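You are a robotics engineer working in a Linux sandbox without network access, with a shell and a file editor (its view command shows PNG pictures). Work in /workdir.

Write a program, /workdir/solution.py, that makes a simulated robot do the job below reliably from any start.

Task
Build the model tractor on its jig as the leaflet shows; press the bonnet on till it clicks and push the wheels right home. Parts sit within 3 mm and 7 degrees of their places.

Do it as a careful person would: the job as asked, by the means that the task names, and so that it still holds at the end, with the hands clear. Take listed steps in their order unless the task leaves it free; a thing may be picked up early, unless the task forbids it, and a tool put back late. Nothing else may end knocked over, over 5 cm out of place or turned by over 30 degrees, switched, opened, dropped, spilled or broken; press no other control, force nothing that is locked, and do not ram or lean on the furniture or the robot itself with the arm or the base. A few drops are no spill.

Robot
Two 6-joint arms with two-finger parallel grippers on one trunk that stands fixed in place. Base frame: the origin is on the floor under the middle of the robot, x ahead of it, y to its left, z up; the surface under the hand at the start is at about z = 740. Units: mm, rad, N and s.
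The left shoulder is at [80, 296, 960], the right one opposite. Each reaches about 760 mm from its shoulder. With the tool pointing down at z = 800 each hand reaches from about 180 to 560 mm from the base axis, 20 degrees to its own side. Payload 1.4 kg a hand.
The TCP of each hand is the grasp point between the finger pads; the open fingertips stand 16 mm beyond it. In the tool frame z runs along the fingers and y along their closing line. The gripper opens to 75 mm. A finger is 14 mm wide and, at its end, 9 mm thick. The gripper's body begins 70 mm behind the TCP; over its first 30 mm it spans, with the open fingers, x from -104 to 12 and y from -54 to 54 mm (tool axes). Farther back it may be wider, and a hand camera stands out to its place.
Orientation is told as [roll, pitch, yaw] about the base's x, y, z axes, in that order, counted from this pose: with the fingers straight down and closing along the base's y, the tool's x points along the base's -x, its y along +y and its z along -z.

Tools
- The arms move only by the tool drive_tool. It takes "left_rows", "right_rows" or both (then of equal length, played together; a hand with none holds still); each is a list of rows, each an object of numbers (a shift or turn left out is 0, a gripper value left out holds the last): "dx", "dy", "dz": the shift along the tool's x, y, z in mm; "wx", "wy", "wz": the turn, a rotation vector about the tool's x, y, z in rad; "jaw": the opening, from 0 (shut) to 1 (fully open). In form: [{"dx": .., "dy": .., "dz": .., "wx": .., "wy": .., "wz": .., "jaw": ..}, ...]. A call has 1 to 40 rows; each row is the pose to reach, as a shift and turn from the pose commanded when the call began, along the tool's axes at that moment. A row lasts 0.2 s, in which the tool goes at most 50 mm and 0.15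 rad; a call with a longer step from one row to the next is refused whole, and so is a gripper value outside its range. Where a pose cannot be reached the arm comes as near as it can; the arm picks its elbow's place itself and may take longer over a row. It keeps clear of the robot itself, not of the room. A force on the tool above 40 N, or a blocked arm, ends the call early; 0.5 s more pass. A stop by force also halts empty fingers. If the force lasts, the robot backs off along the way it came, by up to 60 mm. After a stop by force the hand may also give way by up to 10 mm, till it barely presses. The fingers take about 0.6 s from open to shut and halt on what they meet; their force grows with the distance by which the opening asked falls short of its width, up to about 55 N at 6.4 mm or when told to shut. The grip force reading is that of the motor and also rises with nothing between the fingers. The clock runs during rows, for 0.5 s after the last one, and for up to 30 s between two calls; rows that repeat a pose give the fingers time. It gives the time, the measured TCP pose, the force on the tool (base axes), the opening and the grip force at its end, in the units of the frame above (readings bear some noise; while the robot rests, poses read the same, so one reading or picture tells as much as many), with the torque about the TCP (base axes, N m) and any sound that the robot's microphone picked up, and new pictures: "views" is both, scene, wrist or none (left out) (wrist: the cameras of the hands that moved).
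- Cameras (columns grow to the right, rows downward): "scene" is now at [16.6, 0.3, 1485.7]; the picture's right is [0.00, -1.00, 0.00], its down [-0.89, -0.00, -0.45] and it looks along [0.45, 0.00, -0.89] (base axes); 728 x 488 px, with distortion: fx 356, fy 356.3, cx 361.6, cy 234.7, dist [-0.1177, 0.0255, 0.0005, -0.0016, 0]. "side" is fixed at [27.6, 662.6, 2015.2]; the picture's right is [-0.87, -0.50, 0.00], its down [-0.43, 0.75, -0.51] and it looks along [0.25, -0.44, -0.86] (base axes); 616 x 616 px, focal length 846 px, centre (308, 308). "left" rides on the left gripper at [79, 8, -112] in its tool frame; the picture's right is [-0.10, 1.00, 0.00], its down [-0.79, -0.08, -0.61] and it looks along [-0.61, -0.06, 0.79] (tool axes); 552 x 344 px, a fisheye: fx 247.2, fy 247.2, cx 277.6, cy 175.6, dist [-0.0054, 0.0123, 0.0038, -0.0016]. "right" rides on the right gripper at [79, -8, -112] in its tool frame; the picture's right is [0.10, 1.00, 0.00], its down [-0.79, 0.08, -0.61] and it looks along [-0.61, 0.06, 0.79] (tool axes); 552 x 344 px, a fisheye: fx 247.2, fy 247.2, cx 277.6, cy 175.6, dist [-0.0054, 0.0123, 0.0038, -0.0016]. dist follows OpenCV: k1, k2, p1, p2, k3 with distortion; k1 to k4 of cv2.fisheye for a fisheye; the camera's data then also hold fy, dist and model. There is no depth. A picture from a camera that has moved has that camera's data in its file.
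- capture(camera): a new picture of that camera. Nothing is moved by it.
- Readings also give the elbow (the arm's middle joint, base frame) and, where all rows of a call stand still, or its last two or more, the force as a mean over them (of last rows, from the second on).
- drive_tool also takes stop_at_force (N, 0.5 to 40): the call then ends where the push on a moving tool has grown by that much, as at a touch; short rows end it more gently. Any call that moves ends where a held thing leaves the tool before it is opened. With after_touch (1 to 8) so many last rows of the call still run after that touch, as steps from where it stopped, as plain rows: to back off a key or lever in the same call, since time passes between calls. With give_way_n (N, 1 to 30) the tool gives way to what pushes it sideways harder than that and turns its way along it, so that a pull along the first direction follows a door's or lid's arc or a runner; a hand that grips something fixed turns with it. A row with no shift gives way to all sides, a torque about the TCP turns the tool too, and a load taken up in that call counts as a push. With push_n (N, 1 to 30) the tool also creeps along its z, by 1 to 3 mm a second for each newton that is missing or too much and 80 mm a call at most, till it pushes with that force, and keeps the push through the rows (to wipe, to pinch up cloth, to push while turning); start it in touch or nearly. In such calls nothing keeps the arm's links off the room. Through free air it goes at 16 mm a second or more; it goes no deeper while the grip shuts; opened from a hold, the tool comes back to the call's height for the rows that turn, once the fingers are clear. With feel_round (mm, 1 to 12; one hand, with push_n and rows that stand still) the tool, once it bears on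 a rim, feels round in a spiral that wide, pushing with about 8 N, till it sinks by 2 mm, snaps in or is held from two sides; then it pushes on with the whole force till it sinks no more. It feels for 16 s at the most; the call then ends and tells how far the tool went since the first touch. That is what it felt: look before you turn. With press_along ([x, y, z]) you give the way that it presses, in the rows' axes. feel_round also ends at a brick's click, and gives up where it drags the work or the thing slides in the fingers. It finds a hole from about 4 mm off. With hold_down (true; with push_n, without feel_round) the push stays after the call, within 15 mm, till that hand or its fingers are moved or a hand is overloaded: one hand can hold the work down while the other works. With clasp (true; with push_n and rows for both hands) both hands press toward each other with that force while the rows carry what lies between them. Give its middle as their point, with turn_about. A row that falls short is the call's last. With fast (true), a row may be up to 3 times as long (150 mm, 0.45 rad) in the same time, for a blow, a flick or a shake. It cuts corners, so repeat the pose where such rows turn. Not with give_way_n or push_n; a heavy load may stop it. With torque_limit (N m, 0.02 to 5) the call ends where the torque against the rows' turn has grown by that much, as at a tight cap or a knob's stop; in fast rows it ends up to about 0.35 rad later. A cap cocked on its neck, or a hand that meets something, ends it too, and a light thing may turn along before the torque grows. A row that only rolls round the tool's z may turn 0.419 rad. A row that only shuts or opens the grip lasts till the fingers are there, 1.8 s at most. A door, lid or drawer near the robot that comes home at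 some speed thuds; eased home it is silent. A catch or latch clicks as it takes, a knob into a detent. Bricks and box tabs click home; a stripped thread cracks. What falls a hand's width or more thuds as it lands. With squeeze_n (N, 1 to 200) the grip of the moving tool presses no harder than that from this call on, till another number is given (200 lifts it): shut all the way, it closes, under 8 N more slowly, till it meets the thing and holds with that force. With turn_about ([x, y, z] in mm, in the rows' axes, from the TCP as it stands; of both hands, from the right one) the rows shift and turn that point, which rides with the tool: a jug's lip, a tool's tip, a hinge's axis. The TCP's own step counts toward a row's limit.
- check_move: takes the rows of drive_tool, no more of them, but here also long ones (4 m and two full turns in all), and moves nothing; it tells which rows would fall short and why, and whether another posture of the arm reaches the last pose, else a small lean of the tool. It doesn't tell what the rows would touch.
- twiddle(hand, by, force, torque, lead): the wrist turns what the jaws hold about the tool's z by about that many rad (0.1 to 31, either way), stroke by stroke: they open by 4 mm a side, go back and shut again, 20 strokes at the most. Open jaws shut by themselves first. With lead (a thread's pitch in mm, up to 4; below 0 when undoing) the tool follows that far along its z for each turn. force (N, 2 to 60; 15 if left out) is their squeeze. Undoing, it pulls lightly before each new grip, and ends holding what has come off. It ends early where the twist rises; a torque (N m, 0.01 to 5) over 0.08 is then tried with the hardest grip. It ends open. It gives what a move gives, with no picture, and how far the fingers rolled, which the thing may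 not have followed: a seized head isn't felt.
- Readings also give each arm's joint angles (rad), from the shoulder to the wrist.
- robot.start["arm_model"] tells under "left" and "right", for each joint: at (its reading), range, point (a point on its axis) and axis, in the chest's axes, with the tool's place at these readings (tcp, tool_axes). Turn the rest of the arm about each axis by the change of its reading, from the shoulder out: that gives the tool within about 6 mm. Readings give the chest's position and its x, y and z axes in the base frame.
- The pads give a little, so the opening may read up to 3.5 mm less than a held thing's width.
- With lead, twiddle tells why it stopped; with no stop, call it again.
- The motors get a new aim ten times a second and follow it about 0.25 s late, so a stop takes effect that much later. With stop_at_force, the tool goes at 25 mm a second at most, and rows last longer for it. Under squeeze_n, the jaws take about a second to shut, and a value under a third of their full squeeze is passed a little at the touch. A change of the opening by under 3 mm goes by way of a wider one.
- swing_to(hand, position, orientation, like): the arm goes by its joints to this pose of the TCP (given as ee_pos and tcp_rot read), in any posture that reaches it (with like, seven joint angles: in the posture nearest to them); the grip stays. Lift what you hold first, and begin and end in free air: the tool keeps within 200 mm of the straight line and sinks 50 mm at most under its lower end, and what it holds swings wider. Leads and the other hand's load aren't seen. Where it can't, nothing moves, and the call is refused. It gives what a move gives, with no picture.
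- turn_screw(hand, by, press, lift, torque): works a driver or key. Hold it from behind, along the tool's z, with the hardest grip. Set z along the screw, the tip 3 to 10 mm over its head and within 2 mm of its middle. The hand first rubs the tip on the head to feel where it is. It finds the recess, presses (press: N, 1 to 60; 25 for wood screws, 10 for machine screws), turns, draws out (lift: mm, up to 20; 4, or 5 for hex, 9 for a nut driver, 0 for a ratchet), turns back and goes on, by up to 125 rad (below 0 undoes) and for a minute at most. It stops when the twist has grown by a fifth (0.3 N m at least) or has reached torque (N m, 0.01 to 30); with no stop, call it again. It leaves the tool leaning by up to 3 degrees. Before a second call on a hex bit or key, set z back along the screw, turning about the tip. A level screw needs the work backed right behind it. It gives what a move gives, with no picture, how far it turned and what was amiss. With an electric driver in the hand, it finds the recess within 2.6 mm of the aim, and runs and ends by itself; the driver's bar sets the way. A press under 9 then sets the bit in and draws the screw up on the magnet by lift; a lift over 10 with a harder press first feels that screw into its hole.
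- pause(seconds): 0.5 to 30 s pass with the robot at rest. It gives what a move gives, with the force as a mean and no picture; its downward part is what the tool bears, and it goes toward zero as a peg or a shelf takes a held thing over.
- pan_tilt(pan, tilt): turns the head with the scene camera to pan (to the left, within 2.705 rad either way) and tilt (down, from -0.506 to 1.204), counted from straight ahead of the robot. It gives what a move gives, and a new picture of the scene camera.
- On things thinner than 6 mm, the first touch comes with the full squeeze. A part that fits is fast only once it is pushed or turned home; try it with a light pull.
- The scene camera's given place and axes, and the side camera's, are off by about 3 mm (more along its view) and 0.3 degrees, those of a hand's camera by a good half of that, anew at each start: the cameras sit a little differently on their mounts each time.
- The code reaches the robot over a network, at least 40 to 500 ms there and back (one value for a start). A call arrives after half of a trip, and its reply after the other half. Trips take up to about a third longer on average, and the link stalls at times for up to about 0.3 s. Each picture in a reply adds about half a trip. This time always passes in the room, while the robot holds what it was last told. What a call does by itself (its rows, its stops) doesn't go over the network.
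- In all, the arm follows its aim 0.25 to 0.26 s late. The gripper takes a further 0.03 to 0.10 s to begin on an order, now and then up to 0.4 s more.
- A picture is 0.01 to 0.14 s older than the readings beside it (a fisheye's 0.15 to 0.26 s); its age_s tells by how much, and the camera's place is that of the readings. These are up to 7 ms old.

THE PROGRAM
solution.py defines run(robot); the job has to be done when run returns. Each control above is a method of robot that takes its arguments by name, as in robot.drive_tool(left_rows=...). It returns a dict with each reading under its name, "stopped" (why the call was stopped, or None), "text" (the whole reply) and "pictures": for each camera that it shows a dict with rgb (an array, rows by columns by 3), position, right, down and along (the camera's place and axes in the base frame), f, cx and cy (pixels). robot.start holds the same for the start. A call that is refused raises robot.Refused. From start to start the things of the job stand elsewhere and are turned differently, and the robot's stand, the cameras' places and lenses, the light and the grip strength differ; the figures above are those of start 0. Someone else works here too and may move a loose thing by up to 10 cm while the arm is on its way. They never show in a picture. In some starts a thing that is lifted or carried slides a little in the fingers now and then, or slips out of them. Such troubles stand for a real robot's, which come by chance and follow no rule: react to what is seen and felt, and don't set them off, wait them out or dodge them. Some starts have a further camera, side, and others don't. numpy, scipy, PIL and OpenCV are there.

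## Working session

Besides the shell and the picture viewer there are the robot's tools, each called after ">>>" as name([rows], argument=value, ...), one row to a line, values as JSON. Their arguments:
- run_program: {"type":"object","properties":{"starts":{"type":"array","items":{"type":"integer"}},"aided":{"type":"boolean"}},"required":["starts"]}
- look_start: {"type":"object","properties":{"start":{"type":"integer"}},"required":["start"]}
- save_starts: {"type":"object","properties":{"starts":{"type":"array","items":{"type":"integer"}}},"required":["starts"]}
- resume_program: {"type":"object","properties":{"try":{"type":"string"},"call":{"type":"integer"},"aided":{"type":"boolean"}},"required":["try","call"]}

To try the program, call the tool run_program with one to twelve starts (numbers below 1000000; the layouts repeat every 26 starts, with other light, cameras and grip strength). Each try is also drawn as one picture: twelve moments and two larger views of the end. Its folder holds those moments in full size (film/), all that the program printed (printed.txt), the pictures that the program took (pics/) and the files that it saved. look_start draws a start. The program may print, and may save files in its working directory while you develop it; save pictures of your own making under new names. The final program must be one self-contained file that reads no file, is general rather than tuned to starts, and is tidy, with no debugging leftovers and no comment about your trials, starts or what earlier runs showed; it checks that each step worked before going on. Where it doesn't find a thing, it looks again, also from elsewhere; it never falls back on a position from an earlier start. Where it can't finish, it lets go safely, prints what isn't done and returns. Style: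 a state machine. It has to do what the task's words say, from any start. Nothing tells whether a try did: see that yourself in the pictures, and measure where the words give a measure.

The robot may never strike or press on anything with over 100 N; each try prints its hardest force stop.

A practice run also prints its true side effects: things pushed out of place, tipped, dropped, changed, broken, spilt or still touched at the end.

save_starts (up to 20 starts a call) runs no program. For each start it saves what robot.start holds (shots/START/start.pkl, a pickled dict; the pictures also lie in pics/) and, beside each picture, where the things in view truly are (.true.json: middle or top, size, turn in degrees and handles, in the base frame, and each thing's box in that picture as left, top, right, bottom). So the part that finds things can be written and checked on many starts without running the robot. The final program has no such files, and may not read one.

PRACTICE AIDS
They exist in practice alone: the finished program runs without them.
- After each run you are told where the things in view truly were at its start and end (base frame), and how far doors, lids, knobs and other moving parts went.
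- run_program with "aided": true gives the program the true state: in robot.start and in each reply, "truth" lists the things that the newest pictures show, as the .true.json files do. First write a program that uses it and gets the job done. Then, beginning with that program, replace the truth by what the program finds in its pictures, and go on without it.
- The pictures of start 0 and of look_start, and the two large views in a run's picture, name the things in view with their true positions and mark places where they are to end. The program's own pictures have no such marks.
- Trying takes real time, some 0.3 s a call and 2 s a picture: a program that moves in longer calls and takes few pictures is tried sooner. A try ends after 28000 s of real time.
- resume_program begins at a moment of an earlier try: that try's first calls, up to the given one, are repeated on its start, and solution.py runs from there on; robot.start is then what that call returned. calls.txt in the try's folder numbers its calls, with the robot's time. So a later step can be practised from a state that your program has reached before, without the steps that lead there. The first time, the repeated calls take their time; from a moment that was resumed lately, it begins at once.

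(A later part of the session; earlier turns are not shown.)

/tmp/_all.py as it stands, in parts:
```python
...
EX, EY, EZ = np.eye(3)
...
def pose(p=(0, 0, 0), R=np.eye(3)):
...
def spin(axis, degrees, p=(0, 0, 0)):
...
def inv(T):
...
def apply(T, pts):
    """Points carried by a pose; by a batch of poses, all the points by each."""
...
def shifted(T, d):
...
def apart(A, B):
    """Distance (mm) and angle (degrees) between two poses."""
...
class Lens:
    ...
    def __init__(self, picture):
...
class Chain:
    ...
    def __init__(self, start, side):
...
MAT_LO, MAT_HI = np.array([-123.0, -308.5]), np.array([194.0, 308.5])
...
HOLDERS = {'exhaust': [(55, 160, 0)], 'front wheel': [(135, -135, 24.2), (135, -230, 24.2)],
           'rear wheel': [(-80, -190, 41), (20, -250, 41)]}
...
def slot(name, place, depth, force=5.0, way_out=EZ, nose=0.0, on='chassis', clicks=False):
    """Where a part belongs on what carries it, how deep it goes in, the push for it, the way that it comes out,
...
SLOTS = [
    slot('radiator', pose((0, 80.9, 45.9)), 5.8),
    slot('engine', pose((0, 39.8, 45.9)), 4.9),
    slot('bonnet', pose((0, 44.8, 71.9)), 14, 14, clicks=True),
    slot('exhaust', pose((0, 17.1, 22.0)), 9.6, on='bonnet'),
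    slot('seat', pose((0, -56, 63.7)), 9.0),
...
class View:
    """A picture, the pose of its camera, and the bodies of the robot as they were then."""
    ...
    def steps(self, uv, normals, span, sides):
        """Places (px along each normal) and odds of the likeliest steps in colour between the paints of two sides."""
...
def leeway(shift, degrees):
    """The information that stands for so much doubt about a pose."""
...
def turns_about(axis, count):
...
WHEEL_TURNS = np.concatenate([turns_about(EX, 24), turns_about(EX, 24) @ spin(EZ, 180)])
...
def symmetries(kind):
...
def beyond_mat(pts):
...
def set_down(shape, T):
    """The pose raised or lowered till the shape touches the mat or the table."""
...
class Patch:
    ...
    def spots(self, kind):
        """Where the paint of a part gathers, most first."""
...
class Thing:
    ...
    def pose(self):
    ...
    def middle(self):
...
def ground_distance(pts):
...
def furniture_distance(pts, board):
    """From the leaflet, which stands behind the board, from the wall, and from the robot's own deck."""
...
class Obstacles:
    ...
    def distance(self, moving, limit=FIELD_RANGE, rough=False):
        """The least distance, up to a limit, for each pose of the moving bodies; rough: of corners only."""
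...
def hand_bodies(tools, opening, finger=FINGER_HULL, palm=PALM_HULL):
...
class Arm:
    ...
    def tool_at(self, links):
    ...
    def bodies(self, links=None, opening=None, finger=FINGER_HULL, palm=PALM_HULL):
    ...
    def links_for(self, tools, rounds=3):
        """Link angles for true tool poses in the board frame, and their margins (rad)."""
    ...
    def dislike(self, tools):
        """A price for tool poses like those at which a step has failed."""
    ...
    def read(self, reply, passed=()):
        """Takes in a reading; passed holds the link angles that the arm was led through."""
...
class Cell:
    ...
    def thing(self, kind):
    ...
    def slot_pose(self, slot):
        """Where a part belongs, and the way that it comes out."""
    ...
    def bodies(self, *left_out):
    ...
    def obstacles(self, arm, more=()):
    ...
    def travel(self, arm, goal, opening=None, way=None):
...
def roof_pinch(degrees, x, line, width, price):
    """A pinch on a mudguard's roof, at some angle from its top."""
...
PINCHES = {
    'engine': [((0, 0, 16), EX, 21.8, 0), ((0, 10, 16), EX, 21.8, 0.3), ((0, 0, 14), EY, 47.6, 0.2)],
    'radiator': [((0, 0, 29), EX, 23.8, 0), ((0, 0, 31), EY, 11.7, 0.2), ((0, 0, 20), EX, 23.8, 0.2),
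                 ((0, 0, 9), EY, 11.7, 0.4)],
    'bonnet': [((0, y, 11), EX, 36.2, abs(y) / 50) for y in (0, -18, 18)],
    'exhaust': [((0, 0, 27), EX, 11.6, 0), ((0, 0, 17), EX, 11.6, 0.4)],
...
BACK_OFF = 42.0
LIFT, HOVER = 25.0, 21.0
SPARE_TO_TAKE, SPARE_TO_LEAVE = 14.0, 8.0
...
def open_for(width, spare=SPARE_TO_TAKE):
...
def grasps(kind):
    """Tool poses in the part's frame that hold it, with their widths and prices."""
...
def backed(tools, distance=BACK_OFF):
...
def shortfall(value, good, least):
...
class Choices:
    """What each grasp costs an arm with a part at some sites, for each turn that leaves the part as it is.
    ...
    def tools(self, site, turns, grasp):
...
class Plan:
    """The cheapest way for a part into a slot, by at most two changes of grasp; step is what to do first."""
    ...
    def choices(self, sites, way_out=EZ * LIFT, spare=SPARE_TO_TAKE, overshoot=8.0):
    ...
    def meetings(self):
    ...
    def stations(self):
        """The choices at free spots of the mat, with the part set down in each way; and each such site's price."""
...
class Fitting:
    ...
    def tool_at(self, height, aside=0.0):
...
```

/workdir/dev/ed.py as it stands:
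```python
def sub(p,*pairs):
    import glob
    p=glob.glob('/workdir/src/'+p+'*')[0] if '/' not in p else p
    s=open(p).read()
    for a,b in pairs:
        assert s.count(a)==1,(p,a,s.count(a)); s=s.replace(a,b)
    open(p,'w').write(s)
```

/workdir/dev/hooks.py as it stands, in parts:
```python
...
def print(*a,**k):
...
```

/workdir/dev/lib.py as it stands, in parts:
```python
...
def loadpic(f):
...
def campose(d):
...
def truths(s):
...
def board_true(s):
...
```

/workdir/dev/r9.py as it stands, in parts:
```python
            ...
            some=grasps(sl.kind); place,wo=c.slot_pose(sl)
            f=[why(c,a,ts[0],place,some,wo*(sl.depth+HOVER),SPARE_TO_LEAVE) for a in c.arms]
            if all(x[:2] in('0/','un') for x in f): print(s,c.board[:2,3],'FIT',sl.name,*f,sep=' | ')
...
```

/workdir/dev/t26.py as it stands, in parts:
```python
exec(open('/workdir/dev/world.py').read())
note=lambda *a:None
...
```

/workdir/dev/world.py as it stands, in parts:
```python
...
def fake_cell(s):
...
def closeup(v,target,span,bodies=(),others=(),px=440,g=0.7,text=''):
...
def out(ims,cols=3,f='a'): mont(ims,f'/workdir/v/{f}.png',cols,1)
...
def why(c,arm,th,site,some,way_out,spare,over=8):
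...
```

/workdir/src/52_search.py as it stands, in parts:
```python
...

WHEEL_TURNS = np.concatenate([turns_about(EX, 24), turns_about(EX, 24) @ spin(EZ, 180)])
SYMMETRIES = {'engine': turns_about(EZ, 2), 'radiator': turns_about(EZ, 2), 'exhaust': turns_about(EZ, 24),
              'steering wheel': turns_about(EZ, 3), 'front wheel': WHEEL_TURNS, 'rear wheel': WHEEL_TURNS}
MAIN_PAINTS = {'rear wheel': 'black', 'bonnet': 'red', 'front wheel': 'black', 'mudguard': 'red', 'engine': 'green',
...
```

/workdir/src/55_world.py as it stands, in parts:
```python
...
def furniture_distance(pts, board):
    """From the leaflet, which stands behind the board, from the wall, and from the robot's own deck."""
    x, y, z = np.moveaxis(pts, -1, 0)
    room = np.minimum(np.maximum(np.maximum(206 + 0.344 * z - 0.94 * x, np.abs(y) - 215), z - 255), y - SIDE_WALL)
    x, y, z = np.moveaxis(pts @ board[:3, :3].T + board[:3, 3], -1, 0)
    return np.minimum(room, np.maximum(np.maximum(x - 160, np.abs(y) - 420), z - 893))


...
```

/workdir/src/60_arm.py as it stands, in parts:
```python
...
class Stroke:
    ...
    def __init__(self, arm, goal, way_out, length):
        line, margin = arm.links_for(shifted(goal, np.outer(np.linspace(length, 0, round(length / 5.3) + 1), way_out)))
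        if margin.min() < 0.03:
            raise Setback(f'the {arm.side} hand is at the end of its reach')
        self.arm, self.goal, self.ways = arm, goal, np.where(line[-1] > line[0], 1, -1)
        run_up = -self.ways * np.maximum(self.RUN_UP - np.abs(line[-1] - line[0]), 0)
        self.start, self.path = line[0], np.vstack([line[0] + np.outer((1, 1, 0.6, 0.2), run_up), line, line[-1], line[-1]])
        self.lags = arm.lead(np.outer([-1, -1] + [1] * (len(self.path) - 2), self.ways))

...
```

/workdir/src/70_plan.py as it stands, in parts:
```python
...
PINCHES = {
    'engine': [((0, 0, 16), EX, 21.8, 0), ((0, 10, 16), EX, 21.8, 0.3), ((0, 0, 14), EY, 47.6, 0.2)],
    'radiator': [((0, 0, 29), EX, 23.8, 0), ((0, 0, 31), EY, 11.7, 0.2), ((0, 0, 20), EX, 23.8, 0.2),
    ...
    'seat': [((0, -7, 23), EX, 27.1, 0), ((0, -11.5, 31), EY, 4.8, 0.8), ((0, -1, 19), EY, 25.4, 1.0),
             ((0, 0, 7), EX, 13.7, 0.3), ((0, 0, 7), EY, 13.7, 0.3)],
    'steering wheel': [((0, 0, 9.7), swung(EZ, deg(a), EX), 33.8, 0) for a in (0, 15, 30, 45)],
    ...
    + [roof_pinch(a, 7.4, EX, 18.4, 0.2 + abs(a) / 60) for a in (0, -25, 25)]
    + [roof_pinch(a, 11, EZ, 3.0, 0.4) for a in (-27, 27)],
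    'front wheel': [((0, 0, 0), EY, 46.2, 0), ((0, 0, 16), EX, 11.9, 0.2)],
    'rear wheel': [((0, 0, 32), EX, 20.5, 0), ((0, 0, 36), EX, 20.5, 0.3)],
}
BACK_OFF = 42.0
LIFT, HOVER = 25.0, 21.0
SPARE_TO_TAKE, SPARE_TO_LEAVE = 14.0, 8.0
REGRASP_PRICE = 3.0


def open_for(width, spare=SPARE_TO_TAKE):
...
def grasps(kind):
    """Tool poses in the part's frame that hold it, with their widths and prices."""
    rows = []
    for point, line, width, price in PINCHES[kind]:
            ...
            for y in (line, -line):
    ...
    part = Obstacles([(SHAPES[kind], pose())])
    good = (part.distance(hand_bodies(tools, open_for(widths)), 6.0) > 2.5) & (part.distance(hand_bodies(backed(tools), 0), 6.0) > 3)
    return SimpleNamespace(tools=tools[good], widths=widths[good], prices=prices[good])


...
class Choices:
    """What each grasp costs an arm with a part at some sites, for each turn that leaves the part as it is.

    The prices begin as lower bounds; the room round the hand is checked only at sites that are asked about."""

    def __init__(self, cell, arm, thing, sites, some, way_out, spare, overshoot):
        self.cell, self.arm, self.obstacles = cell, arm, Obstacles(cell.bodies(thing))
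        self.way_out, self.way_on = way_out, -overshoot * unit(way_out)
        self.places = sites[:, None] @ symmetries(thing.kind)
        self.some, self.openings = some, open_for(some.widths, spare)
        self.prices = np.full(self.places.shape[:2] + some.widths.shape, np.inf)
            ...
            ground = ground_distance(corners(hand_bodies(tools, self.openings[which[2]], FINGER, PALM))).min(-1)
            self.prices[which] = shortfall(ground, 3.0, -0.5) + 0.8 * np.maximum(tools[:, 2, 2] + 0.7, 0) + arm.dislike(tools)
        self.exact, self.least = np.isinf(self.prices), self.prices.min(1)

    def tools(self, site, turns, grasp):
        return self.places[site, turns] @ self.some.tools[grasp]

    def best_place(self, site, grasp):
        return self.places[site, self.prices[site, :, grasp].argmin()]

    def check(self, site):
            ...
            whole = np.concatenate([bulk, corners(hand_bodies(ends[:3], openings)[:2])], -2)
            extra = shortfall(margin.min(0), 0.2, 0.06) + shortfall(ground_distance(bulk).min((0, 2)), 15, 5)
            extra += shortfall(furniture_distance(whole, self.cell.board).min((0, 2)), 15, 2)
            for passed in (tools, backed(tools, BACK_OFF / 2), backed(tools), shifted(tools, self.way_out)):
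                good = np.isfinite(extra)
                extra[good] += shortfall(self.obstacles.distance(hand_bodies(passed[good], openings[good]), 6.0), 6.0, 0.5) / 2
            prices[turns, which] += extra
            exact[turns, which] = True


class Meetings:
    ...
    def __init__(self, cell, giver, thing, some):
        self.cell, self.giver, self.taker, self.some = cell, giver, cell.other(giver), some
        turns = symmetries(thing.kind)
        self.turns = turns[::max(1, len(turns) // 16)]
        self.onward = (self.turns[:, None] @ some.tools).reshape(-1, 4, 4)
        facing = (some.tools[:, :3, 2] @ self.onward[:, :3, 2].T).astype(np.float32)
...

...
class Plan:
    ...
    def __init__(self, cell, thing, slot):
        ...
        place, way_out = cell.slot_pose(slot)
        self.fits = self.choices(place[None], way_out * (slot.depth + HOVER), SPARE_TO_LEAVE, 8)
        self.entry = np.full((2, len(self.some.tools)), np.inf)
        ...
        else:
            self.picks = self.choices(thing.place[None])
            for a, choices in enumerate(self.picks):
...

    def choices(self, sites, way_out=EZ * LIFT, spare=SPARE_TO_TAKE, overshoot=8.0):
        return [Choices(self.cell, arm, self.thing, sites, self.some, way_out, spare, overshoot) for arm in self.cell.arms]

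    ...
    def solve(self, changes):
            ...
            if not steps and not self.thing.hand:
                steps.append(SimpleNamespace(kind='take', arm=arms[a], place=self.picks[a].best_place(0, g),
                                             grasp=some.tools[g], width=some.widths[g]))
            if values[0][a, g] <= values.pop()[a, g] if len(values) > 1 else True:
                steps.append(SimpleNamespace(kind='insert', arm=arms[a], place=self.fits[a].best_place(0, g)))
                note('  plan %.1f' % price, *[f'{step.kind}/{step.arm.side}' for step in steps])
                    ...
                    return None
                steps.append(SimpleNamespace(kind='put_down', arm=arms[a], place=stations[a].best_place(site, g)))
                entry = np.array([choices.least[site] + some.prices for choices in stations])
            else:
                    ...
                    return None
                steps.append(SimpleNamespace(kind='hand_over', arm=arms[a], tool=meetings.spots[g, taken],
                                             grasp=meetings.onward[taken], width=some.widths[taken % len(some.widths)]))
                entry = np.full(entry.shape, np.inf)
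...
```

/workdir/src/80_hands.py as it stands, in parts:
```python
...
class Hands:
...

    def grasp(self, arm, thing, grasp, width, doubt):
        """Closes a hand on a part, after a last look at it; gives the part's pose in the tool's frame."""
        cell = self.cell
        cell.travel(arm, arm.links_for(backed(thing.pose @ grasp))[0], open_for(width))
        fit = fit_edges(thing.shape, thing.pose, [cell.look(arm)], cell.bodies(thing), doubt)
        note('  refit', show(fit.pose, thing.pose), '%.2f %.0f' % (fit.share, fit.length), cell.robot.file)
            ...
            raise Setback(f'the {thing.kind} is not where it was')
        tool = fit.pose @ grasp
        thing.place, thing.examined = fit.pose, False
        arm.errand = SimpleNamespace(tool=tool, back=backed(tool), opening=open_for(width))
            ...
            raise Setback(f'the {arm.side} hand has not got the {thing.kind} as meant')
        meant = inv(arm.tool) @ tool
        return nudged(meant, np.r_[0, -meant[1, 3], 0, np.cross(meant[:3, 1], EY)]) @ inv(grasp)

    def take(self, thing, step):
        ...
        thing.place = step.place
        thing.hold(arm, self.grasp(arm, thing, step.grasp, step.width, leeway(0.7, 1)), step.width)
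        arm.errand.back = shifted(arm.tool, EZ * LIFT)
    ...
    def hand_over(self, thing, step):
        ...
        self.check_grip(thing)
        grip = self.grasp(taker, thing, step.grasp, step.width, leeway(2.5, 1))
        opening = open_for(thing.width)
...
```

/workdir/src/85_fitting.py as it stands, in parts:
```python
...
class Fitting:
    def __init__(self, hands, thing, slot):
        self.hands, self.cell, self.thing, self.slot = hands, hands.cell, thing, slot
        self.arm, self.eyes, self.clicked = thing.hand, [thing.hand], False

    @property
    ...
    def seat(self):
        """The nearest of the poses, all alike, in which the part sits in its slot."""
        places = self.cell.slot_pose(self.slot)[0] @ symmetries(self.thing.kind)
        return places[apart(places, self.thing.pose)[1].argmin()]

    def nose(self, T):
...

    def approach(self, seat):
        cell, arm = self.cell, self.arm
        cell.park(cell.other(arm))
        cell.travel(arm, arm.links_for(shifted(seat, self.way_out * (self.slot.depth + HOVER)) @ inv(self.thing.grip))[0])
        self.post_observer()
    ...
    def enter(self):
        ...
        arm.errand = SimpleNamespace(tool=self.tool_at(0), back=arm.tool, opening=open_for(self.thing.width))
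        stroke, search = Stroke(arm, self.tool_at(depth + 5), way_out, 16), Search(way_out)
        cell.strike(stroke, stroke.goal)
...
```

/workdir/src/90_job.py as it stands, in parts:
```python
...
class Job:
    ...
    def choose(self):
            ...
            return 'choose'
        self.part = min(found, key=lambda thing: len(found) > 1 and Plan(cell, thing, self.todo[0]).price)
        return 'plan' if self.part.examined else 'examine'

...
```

```bash
cd /workdir; python3 - <<'E'
exec(open('dev/ed.py').read())
sub('52_',("WHEEL_TURNS = np.concatenate([turns_about(EX, 24), turns_about(EX, 24) @ spin(EZ, 180)])\n","def wheel_turns(count):\n    return np.concatenate([turns_about(EX, count), turns_about(EX, count) @ spin(EZ, 180)])\n\n\n"),
("'front wheel': WHEEL_TURNS, 'rear wheel': WHEEL_TURNS}","'front wheel': wheel_turns(24), 'rear wheel': wheel_turns(120)}"))
sub('70_',("""((0, 0, 32), EX, 20.5, 0), ((0, 0, 36), EX, 20.5, 0.3)],""","""((0, 0, 32), EX, 20.5, 0), ((0, 0, 35.5), EX, 20.5, 0.5), ((0, 0, 37.5), EX, 20.5, 1.0)],"""),
("LIFT, HOVER = 25.0, 21.0","LIFT, HOVERS = 25.0, (21.0, 17.0, 13.0)"),
("way_out * (slot.depth + HOVER)","way_out * (slot.depth + min(HOVERS))"),
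("""            extra = shortfall(margin.min(0), 0.2, 0.06) + shortfall(ground_distance(bulk).min((0, 2)), 15, 5)
            extra += shortfall(furniture_distance(whole, self.cell.board).min((0, 2)), 15, 2)
""","""            grace = 1.5 * np.isinf(self.some.prices[which])
            extra = shortfall(margin.min(0) + grace / 75, 0.2, 0.05)
            extra += shortfall(ground_distance(bulk).min((0, 2)) + grace, 15, 5)
            extra += shortfall(furniture_distance(whole, self.cell.board).min((0, 2)) + grace, 15, 2)
"""),
("""                extra[good] += shortfall(self.obstacles.distance(hand_bodies(passed[good], openings[good]), 6.0), 6.0, 0.5) / 2
""","""                room = self.obstacles.distance(hand_bodies(passed[good], openings[good]), 6.0)
                extra[good] += shortfall(room + grace[good], 6.0, 0.5) / 2
"""))
sub('85_',("""    def __init__(self, hands, thing, slot):
        self.hands, self.cell, self.thing, self.slot = hands, hands.cell, thing, slot
        self.arm, self.eyes, self.clicked = thing.hand, [thing.hand], False
""","""    def __init__(self, hands, thing, slot, seat):
        self.hands, self.cell, self.thing, self.slot = hands, hands.cell, thing, slot
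        self.arm, self.eyes, self.clicked = thing.hand, [thing.hand], False
        self.turn = inv(self.cell.slot_pose(slot)[0]) @ seat
        reachable = [hover for hover in HOVERS if self.arm.links_for(self.tool_at(slot.depth + hover))[1] > 0.06]
        self.hover = max(reachable, default=min(HOVERS))
"""),
("""        \"\"\"The nearest of the poses, all alike, in which the part sits in its slot.\"\"\"
        places = self.cell.slot_pose(self.slot)[0] @ symmetries(self.thing.kind)
        return places[apart(places, self.thing.pose)[1].argmin()]
""","""        \"\"\"The chosen one of the poses, all alike, in which the part sits in its slot.\"\"\"
        return self.cell.slot_pose(self.slot)[0] @ self.turn
"""),
("def approach(self, seat):","def approach(self):"),
("arm.links_for(shifted(seat, self.way_out * (self.slot.depth + HOVER)) @ inv(self.thing.grip))[0]","arm.links_for(self.tool_at(self.slot.depth + self.hover))[0]"),
("self.tool_at(depth + 5), way_out, 16)","self.tool_at(depth + 5), way_out, self.hover - 5)"))
sub('60_',("        if margin.min() < 0.03:","        if margin.min() < 0.015:"))
sub('90_',("self.todo[0])\n        self.fitting.approach(self.step.place)","self.todo[0], self.step.place)\n        self.fitting.approach()"))
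sub('/workdir/dev/r9.py',("sl.depth+HOVER","sl.depth+13"))
E
export OMP_NUM_THREADS=1 OPENBLAS_NUM_THREADS=1; (timeout 560 python3 dev/r8.py 0 2 4 6 8 10 12 14 16 18 20 22 24 > /tmp/a.txt & timeout 560 python3 dev/r8.py 1 3 5 7 9 11 13 15 17 19 21 23 25 > /tmp/b.txt; wait); sort -n /tmp/a.txt /tmp/b.txt
```

```text
0 [420  50] 57s mud:4.7tLHLiR mud:4.3tLPLiL fro:3.3tRHRiL
1 [470   0] 48s mud:5.4tLHLiR mud:7.3tRHRHLiR fro:3.9tRHRiL fro:4.0tRHRiL
2 [420   0] 56s sea:3.8tLPLiR mud:4.5tRHRiL(other NONE) mud:NONE fro:3.2tRHRiL fro:3.3tRHRiL
3 [370 -50] 40s mud:4.6tRHRiL mud:7.3tLHLHRiL fro:5.9tLHLiR
4 [420   0] 49s mud:8.4tRHRHLiR(other NONE) mud:NONE fro:3.2tRHRiL
5 [420   0] 53s sea:4.4tLPLiR mud:5.0tRHRiL(other NONE) mud:NONE fro:3.2tRHRiL fro:3.3tRHRiL
6 [470 100] 36s sea:NONE mud:4.8tRHRiL mud:4.5tLPLiL fro:3.9tRHRiL fro:4.5tRHRiL
7 [ 420 -100] 37s sea:3.8tLPLiR mud:4.2tLHLiR mud:8.1tRHRHLiR fro:3.3tRHRiL
8 [370  50] 32s mud:4.4tLHLiR mud:7.4tRHRHLiR
9 [420  50] 38s mud:4.3tLHLiR mud:4.2tLHLiR fro:3.3tRHRiL
10 [470 -50] 35s eng:3.6tLHLiR mud:7.8tRHRHLiR(other NONE) mud:NONE fro:3.9tRHRiL fro:4.9tRHRiL
11 [370 100] 32s mud:4.3tLHLiR mud:8.8tLPLHLiR rea:1.9tRiR(other NONE)
12 [420   0] 51s rad:4.8tLPLiL sea:5.4tLPLiL mud:4.9tLHLiR mud:NONE fro:3.2tRHRiL
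13 [470   0] 31s bon:3.8tLPLiL sea:3.8tLPLiR mud:4.3tLHLiR mud:4.1tLPLiL fro:3.8tRHRiL fro:4.0tRHRiL
14 [420   0] 49s mud:4.2tLHLiR mud:4.5tLPLiL fro:3.2tRHRiL
15 [470  50] 35s mud:9.2tRPRHRiL(other NONE) mud:NONE fro:3.8tRHRiL fro:4.3tRHRiL
16 [470   0] 44s eng:7.2tLPLHLiR sea:3.8tLPLiR mud:4.5tRHRiL mud:5.6tRHRiL fro:3.8tRHRiL fro:4.0tRHRiL
17 [470 100] 37s mud:4.7tRHRiL(other NONE) mud:NONE fro:4.0tRHRiL fro:4.5tRHRiL
18 [520  50] 27s mud:NONE(other NONE) mud:4.1tLPLiL fro:4.9tRHRiL(other NONE) fro:NONE rea:2.9tRiR(other NONE)
19 [420 -50] 40s mud:7.3tRHRHLiR mud:4.3tLPLiL fro:3.3tRHRiL
20 [370 100] 34s eng:NONE mud:5.7tLHLiR mud:7.6tRHRHLiR rea:1.9tRiR(other NONE)
21 [370   0] 42s mud:6.8tLHLHRiL mud:8.2tLPLHLiR
22 [420  50] 59s mud:4.3tLHLiR(other NONE) mud:NONE fro:3.3tRHRiL
23 [ 420 -100] 35s mud:5.5tRHRiL(other NONE) mud:NONE fro:3.3tRHRiL
25 [520  50] 31s sea:4.3tLPLiR mud:NONE(other NONE) mud:4.2tLPLiL fro:4.9tRHRiL(other NONE) fro:NONE rea:2.9tRiR(other NONE)
```

```bash
cd /workdir; export OMP_NUM_THREADS=1 OPENBLAS_NUM_THREADS=1; (python3 dev/r9.py mud,fro,sea,eng,rea 2 4 5 6 10 12 15 > /tmp/a.txt & python3 dev/r9.py mud,fro,sea,eng,rea 17 18 20 22 23 24 11 > /tmp/b.txt; wait); sort -n /tmp/a.txt /tmp/b.txt | cut -c1-230
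```

```text
Still running in the background as job /tmp/bash_jobs.1000/223363372f03 (pid 6272).
```

```bash
cd /workdir; kill -- -$(cat /tmp/bash_jobs.1000/223363372f03/pid); sleep 1; export OMP_NUM_THREADS=1 OPENBLAS_NUM_THREADS=1; (timeout 200 python3 dev/r9.py mud,sea,eng 2 4 5 6 10 12 15 > /tmp/a.txt & timeout 200 python3 dev/r9.py mud,sea,eng 17 18 20 22 23 24 11 > /tmp/b.txt; wait); sort -n /tmp/a.txt /tmp/b.txt | cut -c1-230
```

```text
2 | [420.   0.] | PICK | mudguard | [ 46. 116.   9.] | 0/60 best w64 z[ 0. -0. -1.] obst:-3 | 0/115 best w64 z[-0.   0.6 -0.8] obst:-7
4 | [420.   0.] | PICK | mudguard | [132.  60.   9.] | 0/95 best w3 z[ 0.1 -0.2 -1. ] reach:-2 | 0/163 best w64 z[ 0.3  0.4 -0.9] obst:-13
5 | [420.   0.] | PICK | mudguard | [ 195. -201.   10.] | 0/16 best w4 z[ 0.9 -0.5  0. ] reach:-1 tip:-44 bulk:-49 obst:-11 | 0/96 best w64 z[ 0.3 -0.4 -0.9] furn:-18 obst:-1
6 | [470. 100.] | PICK | seat | [261. 247.   8.] | 0/12 best w27 z[ 0.8  0.1 -0.6] bulk:-3 furn:-14 | unreachable
10 | [470. -50.] | PICK | mudguard | [98. -4.  9.] | 0/155 best w64 z[ 0.6 -0.1 -0.8] obst:-7 | 0/100 best w64 z[ 0.5 -0.1 -0.9] obst:-3
15 | [470.  50.] | PICK | mudguard | [123.  52.   9.] | 0/100 best w64 z[ 0.5 -0.  -0.9] tip:-1 obst:-8 | 0/98 best w64 z[ 0.9 -0.  -0.5] bulk:-32 obst:-19
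17 | [470. 100.] | PICK | mudguard | [161.  39.   9.] | 0/114 best w18 z[ 0.4 -0.9 -0. ] tip:-37 bulk:-43 furn:-1 obst:-11 | 0/56 best w18 z[0.4 0.9 0. ] tip:-37 bulk:-43 obst:-14
18 | [520.  50.] | FIT | mudguard, right | 0/64 best w64 z[ 0.5  0.  -0.9] reach:-1 obst:-0 | 0/69 best w64 z[ 0.5  0.  -0.9] obst:-0
20 | [370. 100.] | PICK | engine | [-161.  -83.    1.] | 0/116 best w48 z[-0.5 -0.1 -0.9] obst:-13 | 0/87 best w48 z[-0.5 -0.1 -0.9] obst:-13
22 | [420.  50.] | PICK | mudguard | [175.  19.   9.] | 0/115 best w64 z[ 0.5  0.2 -0.9] obst:-5 | 0/150 best w64 z[ 0.6  0.3 -0.8] tip:-0 obst:-18
23 | [ 420. -100.] | PICK | mudguard | [199. 122.   2.] | 0/122 best w18 z[ 0.1 -1.   0. ] tip:-44 bulk:-50 | 0/153 best w64 z[ 0.5  0.4 -0.8] tip:-4 furn:-9
24 | [470. -50.] | PICK | mudguard | [ 96. -32.   9.] | 0/152 best w64 z[ 0.5 -0.4 -0.8] obst:-10 | 0/105 best w64 z[ 0.4 -0.3 -0.9] obst:-8
```

```bash
cd /workdir; cat > dev/t27.py <<'E'
exec(open('/workdir/dev/world.py').read())
note=lambda *a:None
g=grasps('mudguard'); k=g.widths==3
print(np.round(np.hstack([g.tools[k,:3,3],g.tools[k,:3,2],g.tools[k,:3,0]]),1))
ims=[]
for s in (2,4,5,10,15,17,22,23,24,6,20,18):
    c=fake_cell(s); im=np.full((300,400,3),255,np.uint8)
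    def P(p): return np.stack([200-p[:,1]*0.55,170-p[:,0]*0.55],1)
    cv2.rectangle(im,*[tuple(P(np.array([[*m,0]]))[0].astype(int).tolist()) for m in (MAT_LO,MAT_HI)],(230,200,170),-1)
    cv2.line(im,*[tuple(p) for p in P(np.array([[219,-215],[219,215.]])).astype(int).tolist()],(0,0,0))
    for sh,T in c.bodies():
        for v,paint in sh.solids: cv2.fillConvexPoly(im,cv2.convexHull(P(apply(T,v)).astype(np.int32)),dict(red=(0,0,220),yellow=(0,200,230),green=(0,130,0),wood=(80,130,180)).get(paint,(90,90,90)))
    cv2.putText(im,f'{s} {c.board[:2,3]}',(5,15),0,0.5,(0,0,0)); ims.append(im)
out(ims,4)
E
export OMP_NUM_THREADS=1 OPENBLAS_NUM_THREADS=1; python3 dev/t27.py
```

```text
[[ 21.8  20.3  35.   -1.    0.2  -0.1  -0.2  -0.9   0.4]
 [ 22.   22.   34.1  -1.    0.   -0.   -0.   -0.9   0.5]
 [ 21.8  23.7  33.3  -1.   -0.2   0.1   0.2  -0.9   0.4]
 [ 21.8  23.7  33.3  -1.   -0.2   0.1  -0.2   0.9  -0.4]
 [ 21.8 -23.7  33.3  -1.    0.2   0.1  -0.2  -0.9  -0.4]
 [ 21.8 -23.7  33.3  -1.    0.2   0.1   0.2   0.9   0.4]
 [ 22.  -22.   34.1  -1.    0.    0.   -0.   -0.9  -0.5]
 [ 22.  -22.   34.1  -1.    0.    0.    0.    0.9   0.5]
 [ 21.8 -20.3  35.   -1.   -0.2  -0.1  -0.2   0.9   0.4]]
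```

View /workdir/v/a.png

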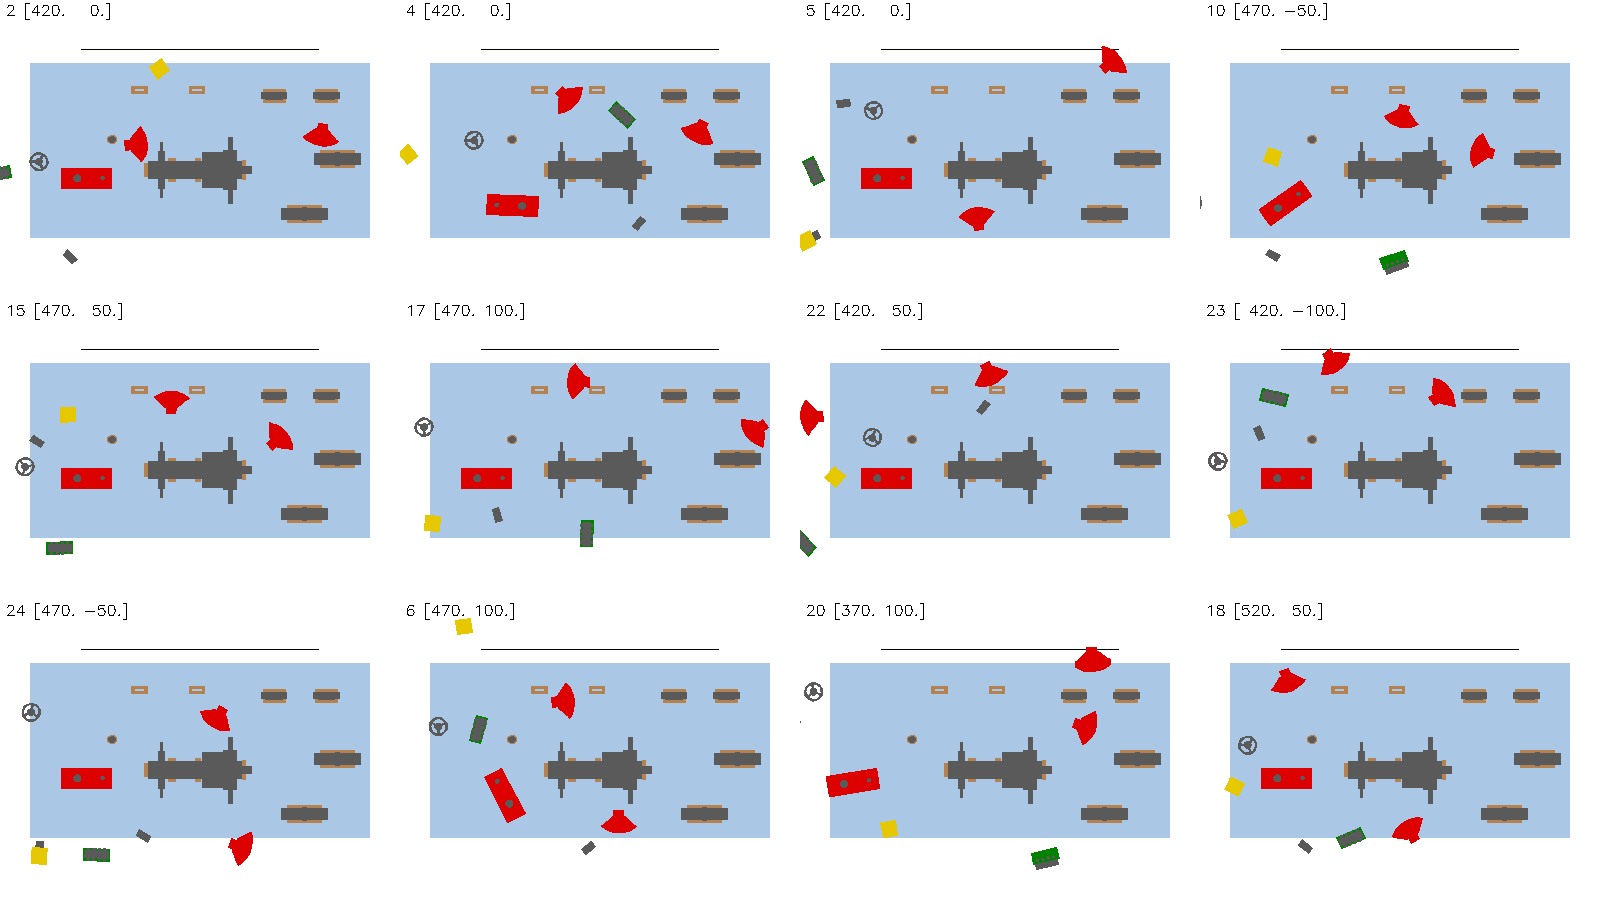

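```bash
cd /workdir; cat > dev/t.py <<'E'
exec(open('/workdir/dev/world.py').read())
ims=[]
for s,t in ((5,(200,-200,10)),(6,(255,240,10)),(20,(-161,-83,0)),(23,(199,122,5)),(20,(200,-160,5)),(22,(175,19,9))):
    fs=sorted(glob.glob(f'/workdir/shots/{s}/pics/*.png')); B=board_true(s); c=fake_cell(s)
    f=([f for f in fs if 'side' in f] or [f for f in fs if 'scene' in f])[0]
    d=loadpic(f); v=View(d,inv(B)@campose(d),[],np.ones(3)); ims.append(closeup(v,t,200,px=330,g=0.9,text=f'{s} {f[-9:-4]}'))
out(ims,3)
for s in range(26):
    print(s,[(np.round(np.array(t['centre'])-board_true(s)[:3,3]).astype(int).tolist(),t['yaw'],t.get('size')) for t in truths(s) if 'leaflet' in t['name']],end='; ')
E
python3 dev/t.py
```

```text
0 []; 1 []; 2 []; 3 []; 4 []; 5 []; 6 []; 7 []; 8 []; 9 []; 10 []; 11 []; 12 []; 13 []; 14 []; 15 []; 16 []; 17 []; 18 []; 19 []; 20 [([325, 0, 123], -90.0, [420.0, 193.0, 265.0])]; 21 []; 22 []; 23 []; 24 []; 25 []; 
```

View /workdir/v/a.png

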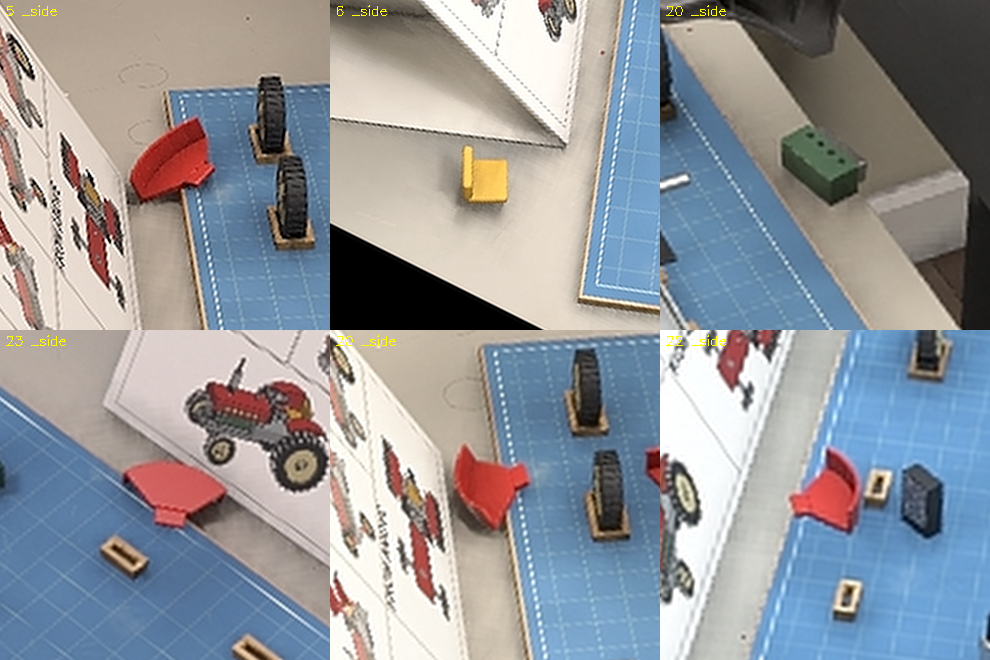

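```bash
cd /workdir; python3 - <<'E'
exec(open('dev/ed.py').read())
sub('55_',("np.maximum(np.maximum(206 + 0.344 * z - 0.94 * x, np.abs(y) - 215), z - 255)","np.maximum(np.maximum(217 + 0.344 * z - 0.94 * x, np.abs(y) - 212), z - 255)"))
sub('70_',("""    + [roof_pinch(a, 11, EZ, 3.0, 0.4) for a in (-27, 27)],""","""    + [roof_pinch(a, 11, EZ, 3.0, 0.4) for a in range(-33, 34, 11)],"""),
("""((0, 0, 14), EY, 47.6, 0.2)],""","""((0, 0, 14), EY, 47.6, 0.2),
               ((0, 0, 15.1), EZ, 30.2, 0.4)],"""),
("""((0, 0, 7), EX, 13.7, 0.3), ((0, 0, 7), EY, 13.7, 0.3)],""","""((0, -11.5, 31), EX, 26.6, 0.8), ((0, 0, 7), EX, 13.7, 0.3), ((0, 0, 7), EY, 13.7, 0.3)],"""),
("""    good = (part.distance(hand_bodies(tools, open_for(widths)), 6.0) > 2.5) & (part.distance(hand_bodies(backed(tools), 0), 6.0) > 3)
""","""    good = np.ones(len(tools), bool)
    for back, opening, room in ((0, widths + 1, -1.2), (2, open_for(widths), 2.5), (BACK_OFF, 0, 3)):
        good &= part.distance(hand_bodies(backed(tools, back), opening), 6.0) > room
"""),
("REGRASP_PRICE = 3.0\n","REGRASP_PRICE = 3.0\nLEANS = pose(9 * EZ) @ spin(EX, np.array([0, -9, 9, -18, 18])) @ pose(-9 * EZ)\n"),
("""    \"\"\"What each grasp costs an arm with a part at some sites, for each turn that leaves the part as it is.
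""","""    \"\"\"What each grasp costs an arm with a part at some sites, for each turn that leaves the part as it is
    and each lean of the hand that the closing fingers would even out.
"""),
("some, way_out, spare, overshoot):\n","some, way_out, spare, overshoot, leans):\n"),
("""        self.places = sites[:, None] @ symmetries(thing.kind)
""","""        turns = symmetries(thing.kind)
        self.places, self.leans = sites[:, None] @ np.tile(turns, (len(leans), 1, 1)), np.repeat(leans, len(turns), 0)
"""),
("""            self.prices[which] = shortfall(ground, 3.0, -0.5) + 0.8 * np.maximum(tools[:, 2, 2] + 0.7, 0) + arm.dislike(tools)
""","""            uneven = np.abs(self.leans[which[1], 1, 2]) * (some.widths[which[2]] + 15)
            self.prices[which] = (shortfall(ground, 3.0, -0.5) + 3 * shortfall(-uneven, 0, -9) ** 0.5
                                  + 0.8 * np.maximum(tools[:, 2, 2] + 0.7, 0) + arm.dislike(tools))
"""),
("""        return self.places[site, turns] @ self.some.tools[grasp]

    def best_place(self, site, grasp):
        return self.places[site, self.prices[site, :, grasp].argmin()]
""","""        return self.places[site, turns] @ self.some.tools[grasp] @ self.leans[turns]

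    def step(self, kind, site, grasp):
        best = self.prices[site, :, grasp].argmin()
        return SimpleNamespace(kind=kind, arm=self.arm, place=self.places[site, best], lean=self.leans[best],
                               grasp=self.some.tools[grasp], width=self.some.widths[grasp])
"""),
("self.cell.board).min((0, 2)) + grace, 15, 2)","self.cell.board).min((0, 2)) + grace, 25, 1)"),
("self.picks = self.choices(thing.place[None])","self.picks = self.choices(thing.place[None], leans=LEANS[:1] if thing.kind in HOLDERS else LEANS)"),
("""overshoot=8.0):
        return [Choices(self.cell, arm, self.thing, sites, self.some, way_out, spare, overshoot) for arm in self.cell.arms]""","""overshoot=8.0, leans=LEANS[:1]):
        return [Choices(self.cell, arm, self.thing, sites, self.some, way_out, spare, overshoot, leans)
                for arm in self.cell.arms]"""),
("""                steps.append(SimpleNamespace(kind='take', arm=arms[a], place=self.picks[a].best_place(0, g),
                                             grasp=some.tools[g], width=some.widths[g]))
""","""                steps.append(self.picks[a].step('take', 0, g))
"""),
("steps.append(SimpleNamespace(kind='insert', arm=arms[a], place=self.fits[a].best_place(0, g)))","steps.append(self.fits[a].step('insert', 0, g))"),
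("steps.append(SimpleNamespace(kind='put_down', arm=arms[a], place=stations[a].best_place(site, g)))","steps.append(stations[a].step('put_down', site, g))"),
("""tool=meetings.spots[g, taken],
""","""tool=meetings.spots[g, taken], lean=pose(),
"""))
sub('80_',("def grasp(self, arm, thing, grasp, width, doubt):","def grasp(self, arm, thing, step, doubt):"),
("""        cell = self.cell
        cell.travel(arm, arm.links_for(backed(thing.pose @ grasp))[0], open_for(width))
""","""        cell, grasp, width = self.cell, step.grasp, step.width
        cell.travel(arm, arm.links_for(backed(thing.pose @ grasp @ step.lean))[0], open_for(width))
"""),
("tool = fit.pose @ grasp\n","tool = fit.pose @ grasp @ step.lean\n"),
("meant = inv(arm.tool) @ tool\n","meant = inv(arm.tool) @ tool\n"),
("step.grasp, step.width, leeway(0.7, 1))","step, leeway(0.7, 1))"),("step.grasp, step.width, leeway(2.5, 1))","step, leeway(2.5, 1))"))
E
cat > dev/r8.py <<'E'
exec(open('/workdir/dev/world.py').read())
note=lambda *a:L.append(' '.join(a).replace('left','L').replace('right','R').replace('take/','t').replace('insert/','i').replace('hand_over/','H').replace('put_down/','P').replace('  plan ',''))
for s in map(int,sys.argv[2:]):
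    c=fake_cell(s); res=[]; t0=time.time()
    for t in c.things[1:]:
        if t.kind not in HOLDERS: t.place=set_down(t.shape,t.place) if beyond_mat(t.middle)>30 or beyond_mat(t.middle)<-30 else t.place
    for sl in SLOTS:
        ts=[t for t in c.things if t.kind==sl.kind and not t.slot]; L=[]
        if not ts: res.append(sl.kind[:3]+':-'); continue
        if sl.kind[:3] not in sys.argv[1] and sys.argv[1]!='all': ts[0].slot=sl; ts[0].place=c.slot_pose(sl)[0]; continue
        ps=[]
        for t in ts:
            L=[]; p=Plan(c,t,sl); ps.append((p.price,L[-1] if L else 'NONE',t))
        pr,txt,t=min(ps,key=lambda x:x[0]); t.slot=sl; t.place=c.slot_pose(sl)[0]
        if pr>2.9 or any(np.isinf(x[0]) for x in ps): res.append(sl.kind[:3]+':'+txt.replace(' ','')+('(oNONE)' if len(ps)>1 and any(np.isinf(x[0]) for x in ps) else ''))
    print(s,c.board[:2,3].astype(int),'%.0fs'%(time.time()-t0),*res,flush=True)
E
export OMP_NUM_THREADS=1 OPENBLAS_NUM_THREADS=1; (timeout 500 python3 dev/r8.py mud,sea,eng 2 4 5 6 10 12 15 > /tmp/a.txt & timeout 500 python3 dev/r8.py mud,sea,eng 17 18 20 22 23 24 21 > /tmp/b.txt; wait); sort -n /tmp/a.txt /tmp/b.txt; python3 -c "
exec(open('/workdir/dev/world.py').read())
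for k in PINCHES: g=grasps(k); print(k,{float(w):int((g.widths==w).sum()) for w in np.unique(g.widths)})"
```

```text
2 [420   0] 10s sea:3.8tLPLiR mud:4.5tRHRiL mud:5.2tLPLiL
4 [420   0] 7s mud:4.0tLHLiR mud:4.9tRPRiL
5 [420   0] 11s sea:4.4tLPLiR mud:4.5tLHLiR mud:4.9tRPRiL
6 [470 100] 11s sea:9.0tLPLiL mud:4.4tRHRiL mud:4.5tLPLiL
10 [470 -50] 17s eng:3.6tLHLiR mud:7.5tRHRHLiR mud:NONE
12 [420   0] 11s sea:2.9tLiL mud:4.2tLHLiR mud:5.6tRPRiR
15 [470  50] 8s mud:5.0tRHRiL mud:4.6tLPLiL
17 [470 100] 8s mud:4.8tRHRiL mud:5.4tLPLiL
18 [520  50] 3s mud:NONE(oNONE)
20 [370 100] 15s eng:8.7tLPLHLiR mud:4.0tLHLiR mud:7.5tRHRHLiR
21 [370   0] 9s mud:4.9tRHRiL mud:7.5tLHLHRiL
22 [420  50] 9s mud:4.3tLHLiR mud:4.9tLPLiL
23 [ 420 -100] 7s mud:6.1tRHRiL mud:7.9tRPRiL
24 [470 -50] 9s sea:5.0tLHLiR mud:4.5tLHLiR mud:NONE
engine {21.8: 260, 30.2: 144, 47.6: 144}
radiator {11.7: 256, 23.8: 280}
bonnet {36.2: 309}
exhaust {11.6: 272}
seat {4.8: 48, 13.7: 20, 25.4: 144, 26.6: 126, 27.1: 144}
steering wheel {33.8: 576}
mudguard {3.0: 49, 3.6: 62, 18.4: 299, 63.8: 140}
front wheel {11.9: 100, 46.2: 144}
rear wheel {20.5: 216}
```

```bash
cd /workdir; cat >> dev/world.py <<'E'
def why2(c,arm,th,site,some,way_out,spare,leans=None):
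    o=[]
    for w in np.unique(some.widths):
        k=some.widths==w; tools=some.tools[k]
        if leans is not None: tools=np.concatenate([tools@l for l in leans if abs(l[1,2])*(w+15)<9])
        r=why(c,arm,th,site,SimpleNamespace(tools=tools,widths=np.full(len(tools),w)),way_out,spare)
        if r!='unreachable' and sum(map(float,[x.split(':')[1] for x in r.split() if ':' in x]))>-25: o.append(r.replace('best ',''))
    return arm.side[0]+': '+' | '.join(o)
def built(s,n):
    c=fake_cell(s)
    for t in c.things[1:]:
        if t.kind not in HOLDERS: t.place=set_down(t.shape,t.place) if beyond_mat(t.middle)>30 or beyond_mat(t.middle)<-30 else t.place
    for sl in SLOTS[:n]:
        t=[t for t in c.things if t.kind==sl.kind and not t.slot][0]; t.slot=sl; t.place=c.slot_pose(sl)[0]
    return c
E
cat > dev/t.py <<'E'
exec(open('/workdir/dev/world.py').read())
g=grasps('mudguard')
for s in (10,24):
  for n in (0,4,6):
    c=built(s,n); t=[t for t in c.things if t.kind=='mudguard' and 90<t.middle[0]<105][0]
    for a in c.arms: print(s,n,why2(c,a,t,t.place,g,EZ*LIFT,SPARE_TO_TAKE,LEANS))
c=built(18,6); t=c.thing('mudguard'); sl=SLOTS[6]; p,wo=c.slot_pose(sl)
for a in c.arms: print(18,why2(c,a,t,p,g,wo*23,8))
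c=built(18,8); sl=SLOTS[8]; p,wo=c.slot_pose(sl); g=grasps('front wheel')
for t in c.things:
  if t.kind=='front wheel':
    for a in c.arms: print(18,t.middle,why2(c,a,t,t.place,g,EZ*25,14))
E
export OMP_NUM_THREADS=1 OPENBLAS_NUM_THREADS=1; python3 dev/t.py
```

```text
10 0 l: 2/26 w3 z[ 0.1 -0.6 -0.8]  | 0/14 w64 z[ 0.6 -0.1 -0.8] obst:-7
10 0 r: 17/77 w3 z[ 0.1  0.5 -0.9]  | 0/16 w64 z[ 0.5 -0.1 -0.9] obst:-3
10 4 l: 0/26 w3 z[ 0.3 -0.  -0.9] obst:-2 | 0/14 w64 z[ 0.6 -0.1 -0.8] obst:-7
10 4 r: 10/77 w3 z[ 0.1  0.5 -0.9]  | 0/16 w64 z[ 0.5 -0.1 -0.9] obst:-3
10 6 l: 0/26 w3 z[-0.  -0.6 -0.8] reach:-2 | 0/14 w64 z[ 0.6 -0.1 -0.8] obst:-7
10 6 r: 7/77 w3 z[ 0.1  0.5 -0.9]  | 0/16 w64 z[ 0.5 -0.1 -0.9] obst:-3
24 0 l: 0/9 w3 z[ 0.1 -0.6 -0.8] obst:-4 | 0/12 w64 z[ 0.5 -0.4 -0.8] obst:-10
24 0 r: 18/90 w3 z[ 0.2  0.2 -0.9]  | 0/30 w64 z[ 0.4 -0.3 -0.9] obst:-8
24 4 l: 0/9 w3 z[ 0.1 -0.6 -0.8] obst:-4 | 0/12 w64 z[ 0.5 -0.4 -0.8] obst:-10
24 4 r: 17/90 w3 z[ 0.2  0.2 -0.9]  | 0/30 w64 z[ 0.4 -0.3 -0.9] obst:-8
24 6 l: 0/9 w3 z[ 0.1 -0.6 -0.8] obst:-4 | 0/12 w64 z[ 0.5 -0.4 -0.8] obst:-10
24 6 r: 8/90 w3 z[ 0.2  0.5 -0.9]  | 0/30 w64 z[ 0.4 -0.3 -0.9] obst:-8
18 l: 0/50 w18 z[ 0.  -0.8 -0.6] obst:-3 | 0/14 w64 z[ 0.5  0.  -0.9] reach:-1 obst:-0
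18 r: 0/55 w18 z[ 0.   0.8 -0.6] obst:-1 | 0/14 w64 z[ 0.5  0.  -0.9] obst:-0
18 [ 135. -135.   24.] l: 0/684 w46 z[ 0.6 -0.5 -0.5] tip:-3 obst:-8
18 [ 135. -135.   24.] r: 24/1076 w46 z[ 0.6  0.  -0.8] 
18 [ 135. -230.   24.] l: 
18 [ 135. -230.   24.] r: 0/1008 w46 z[ 0.6 -0.4 -0.7] obst:-7
```

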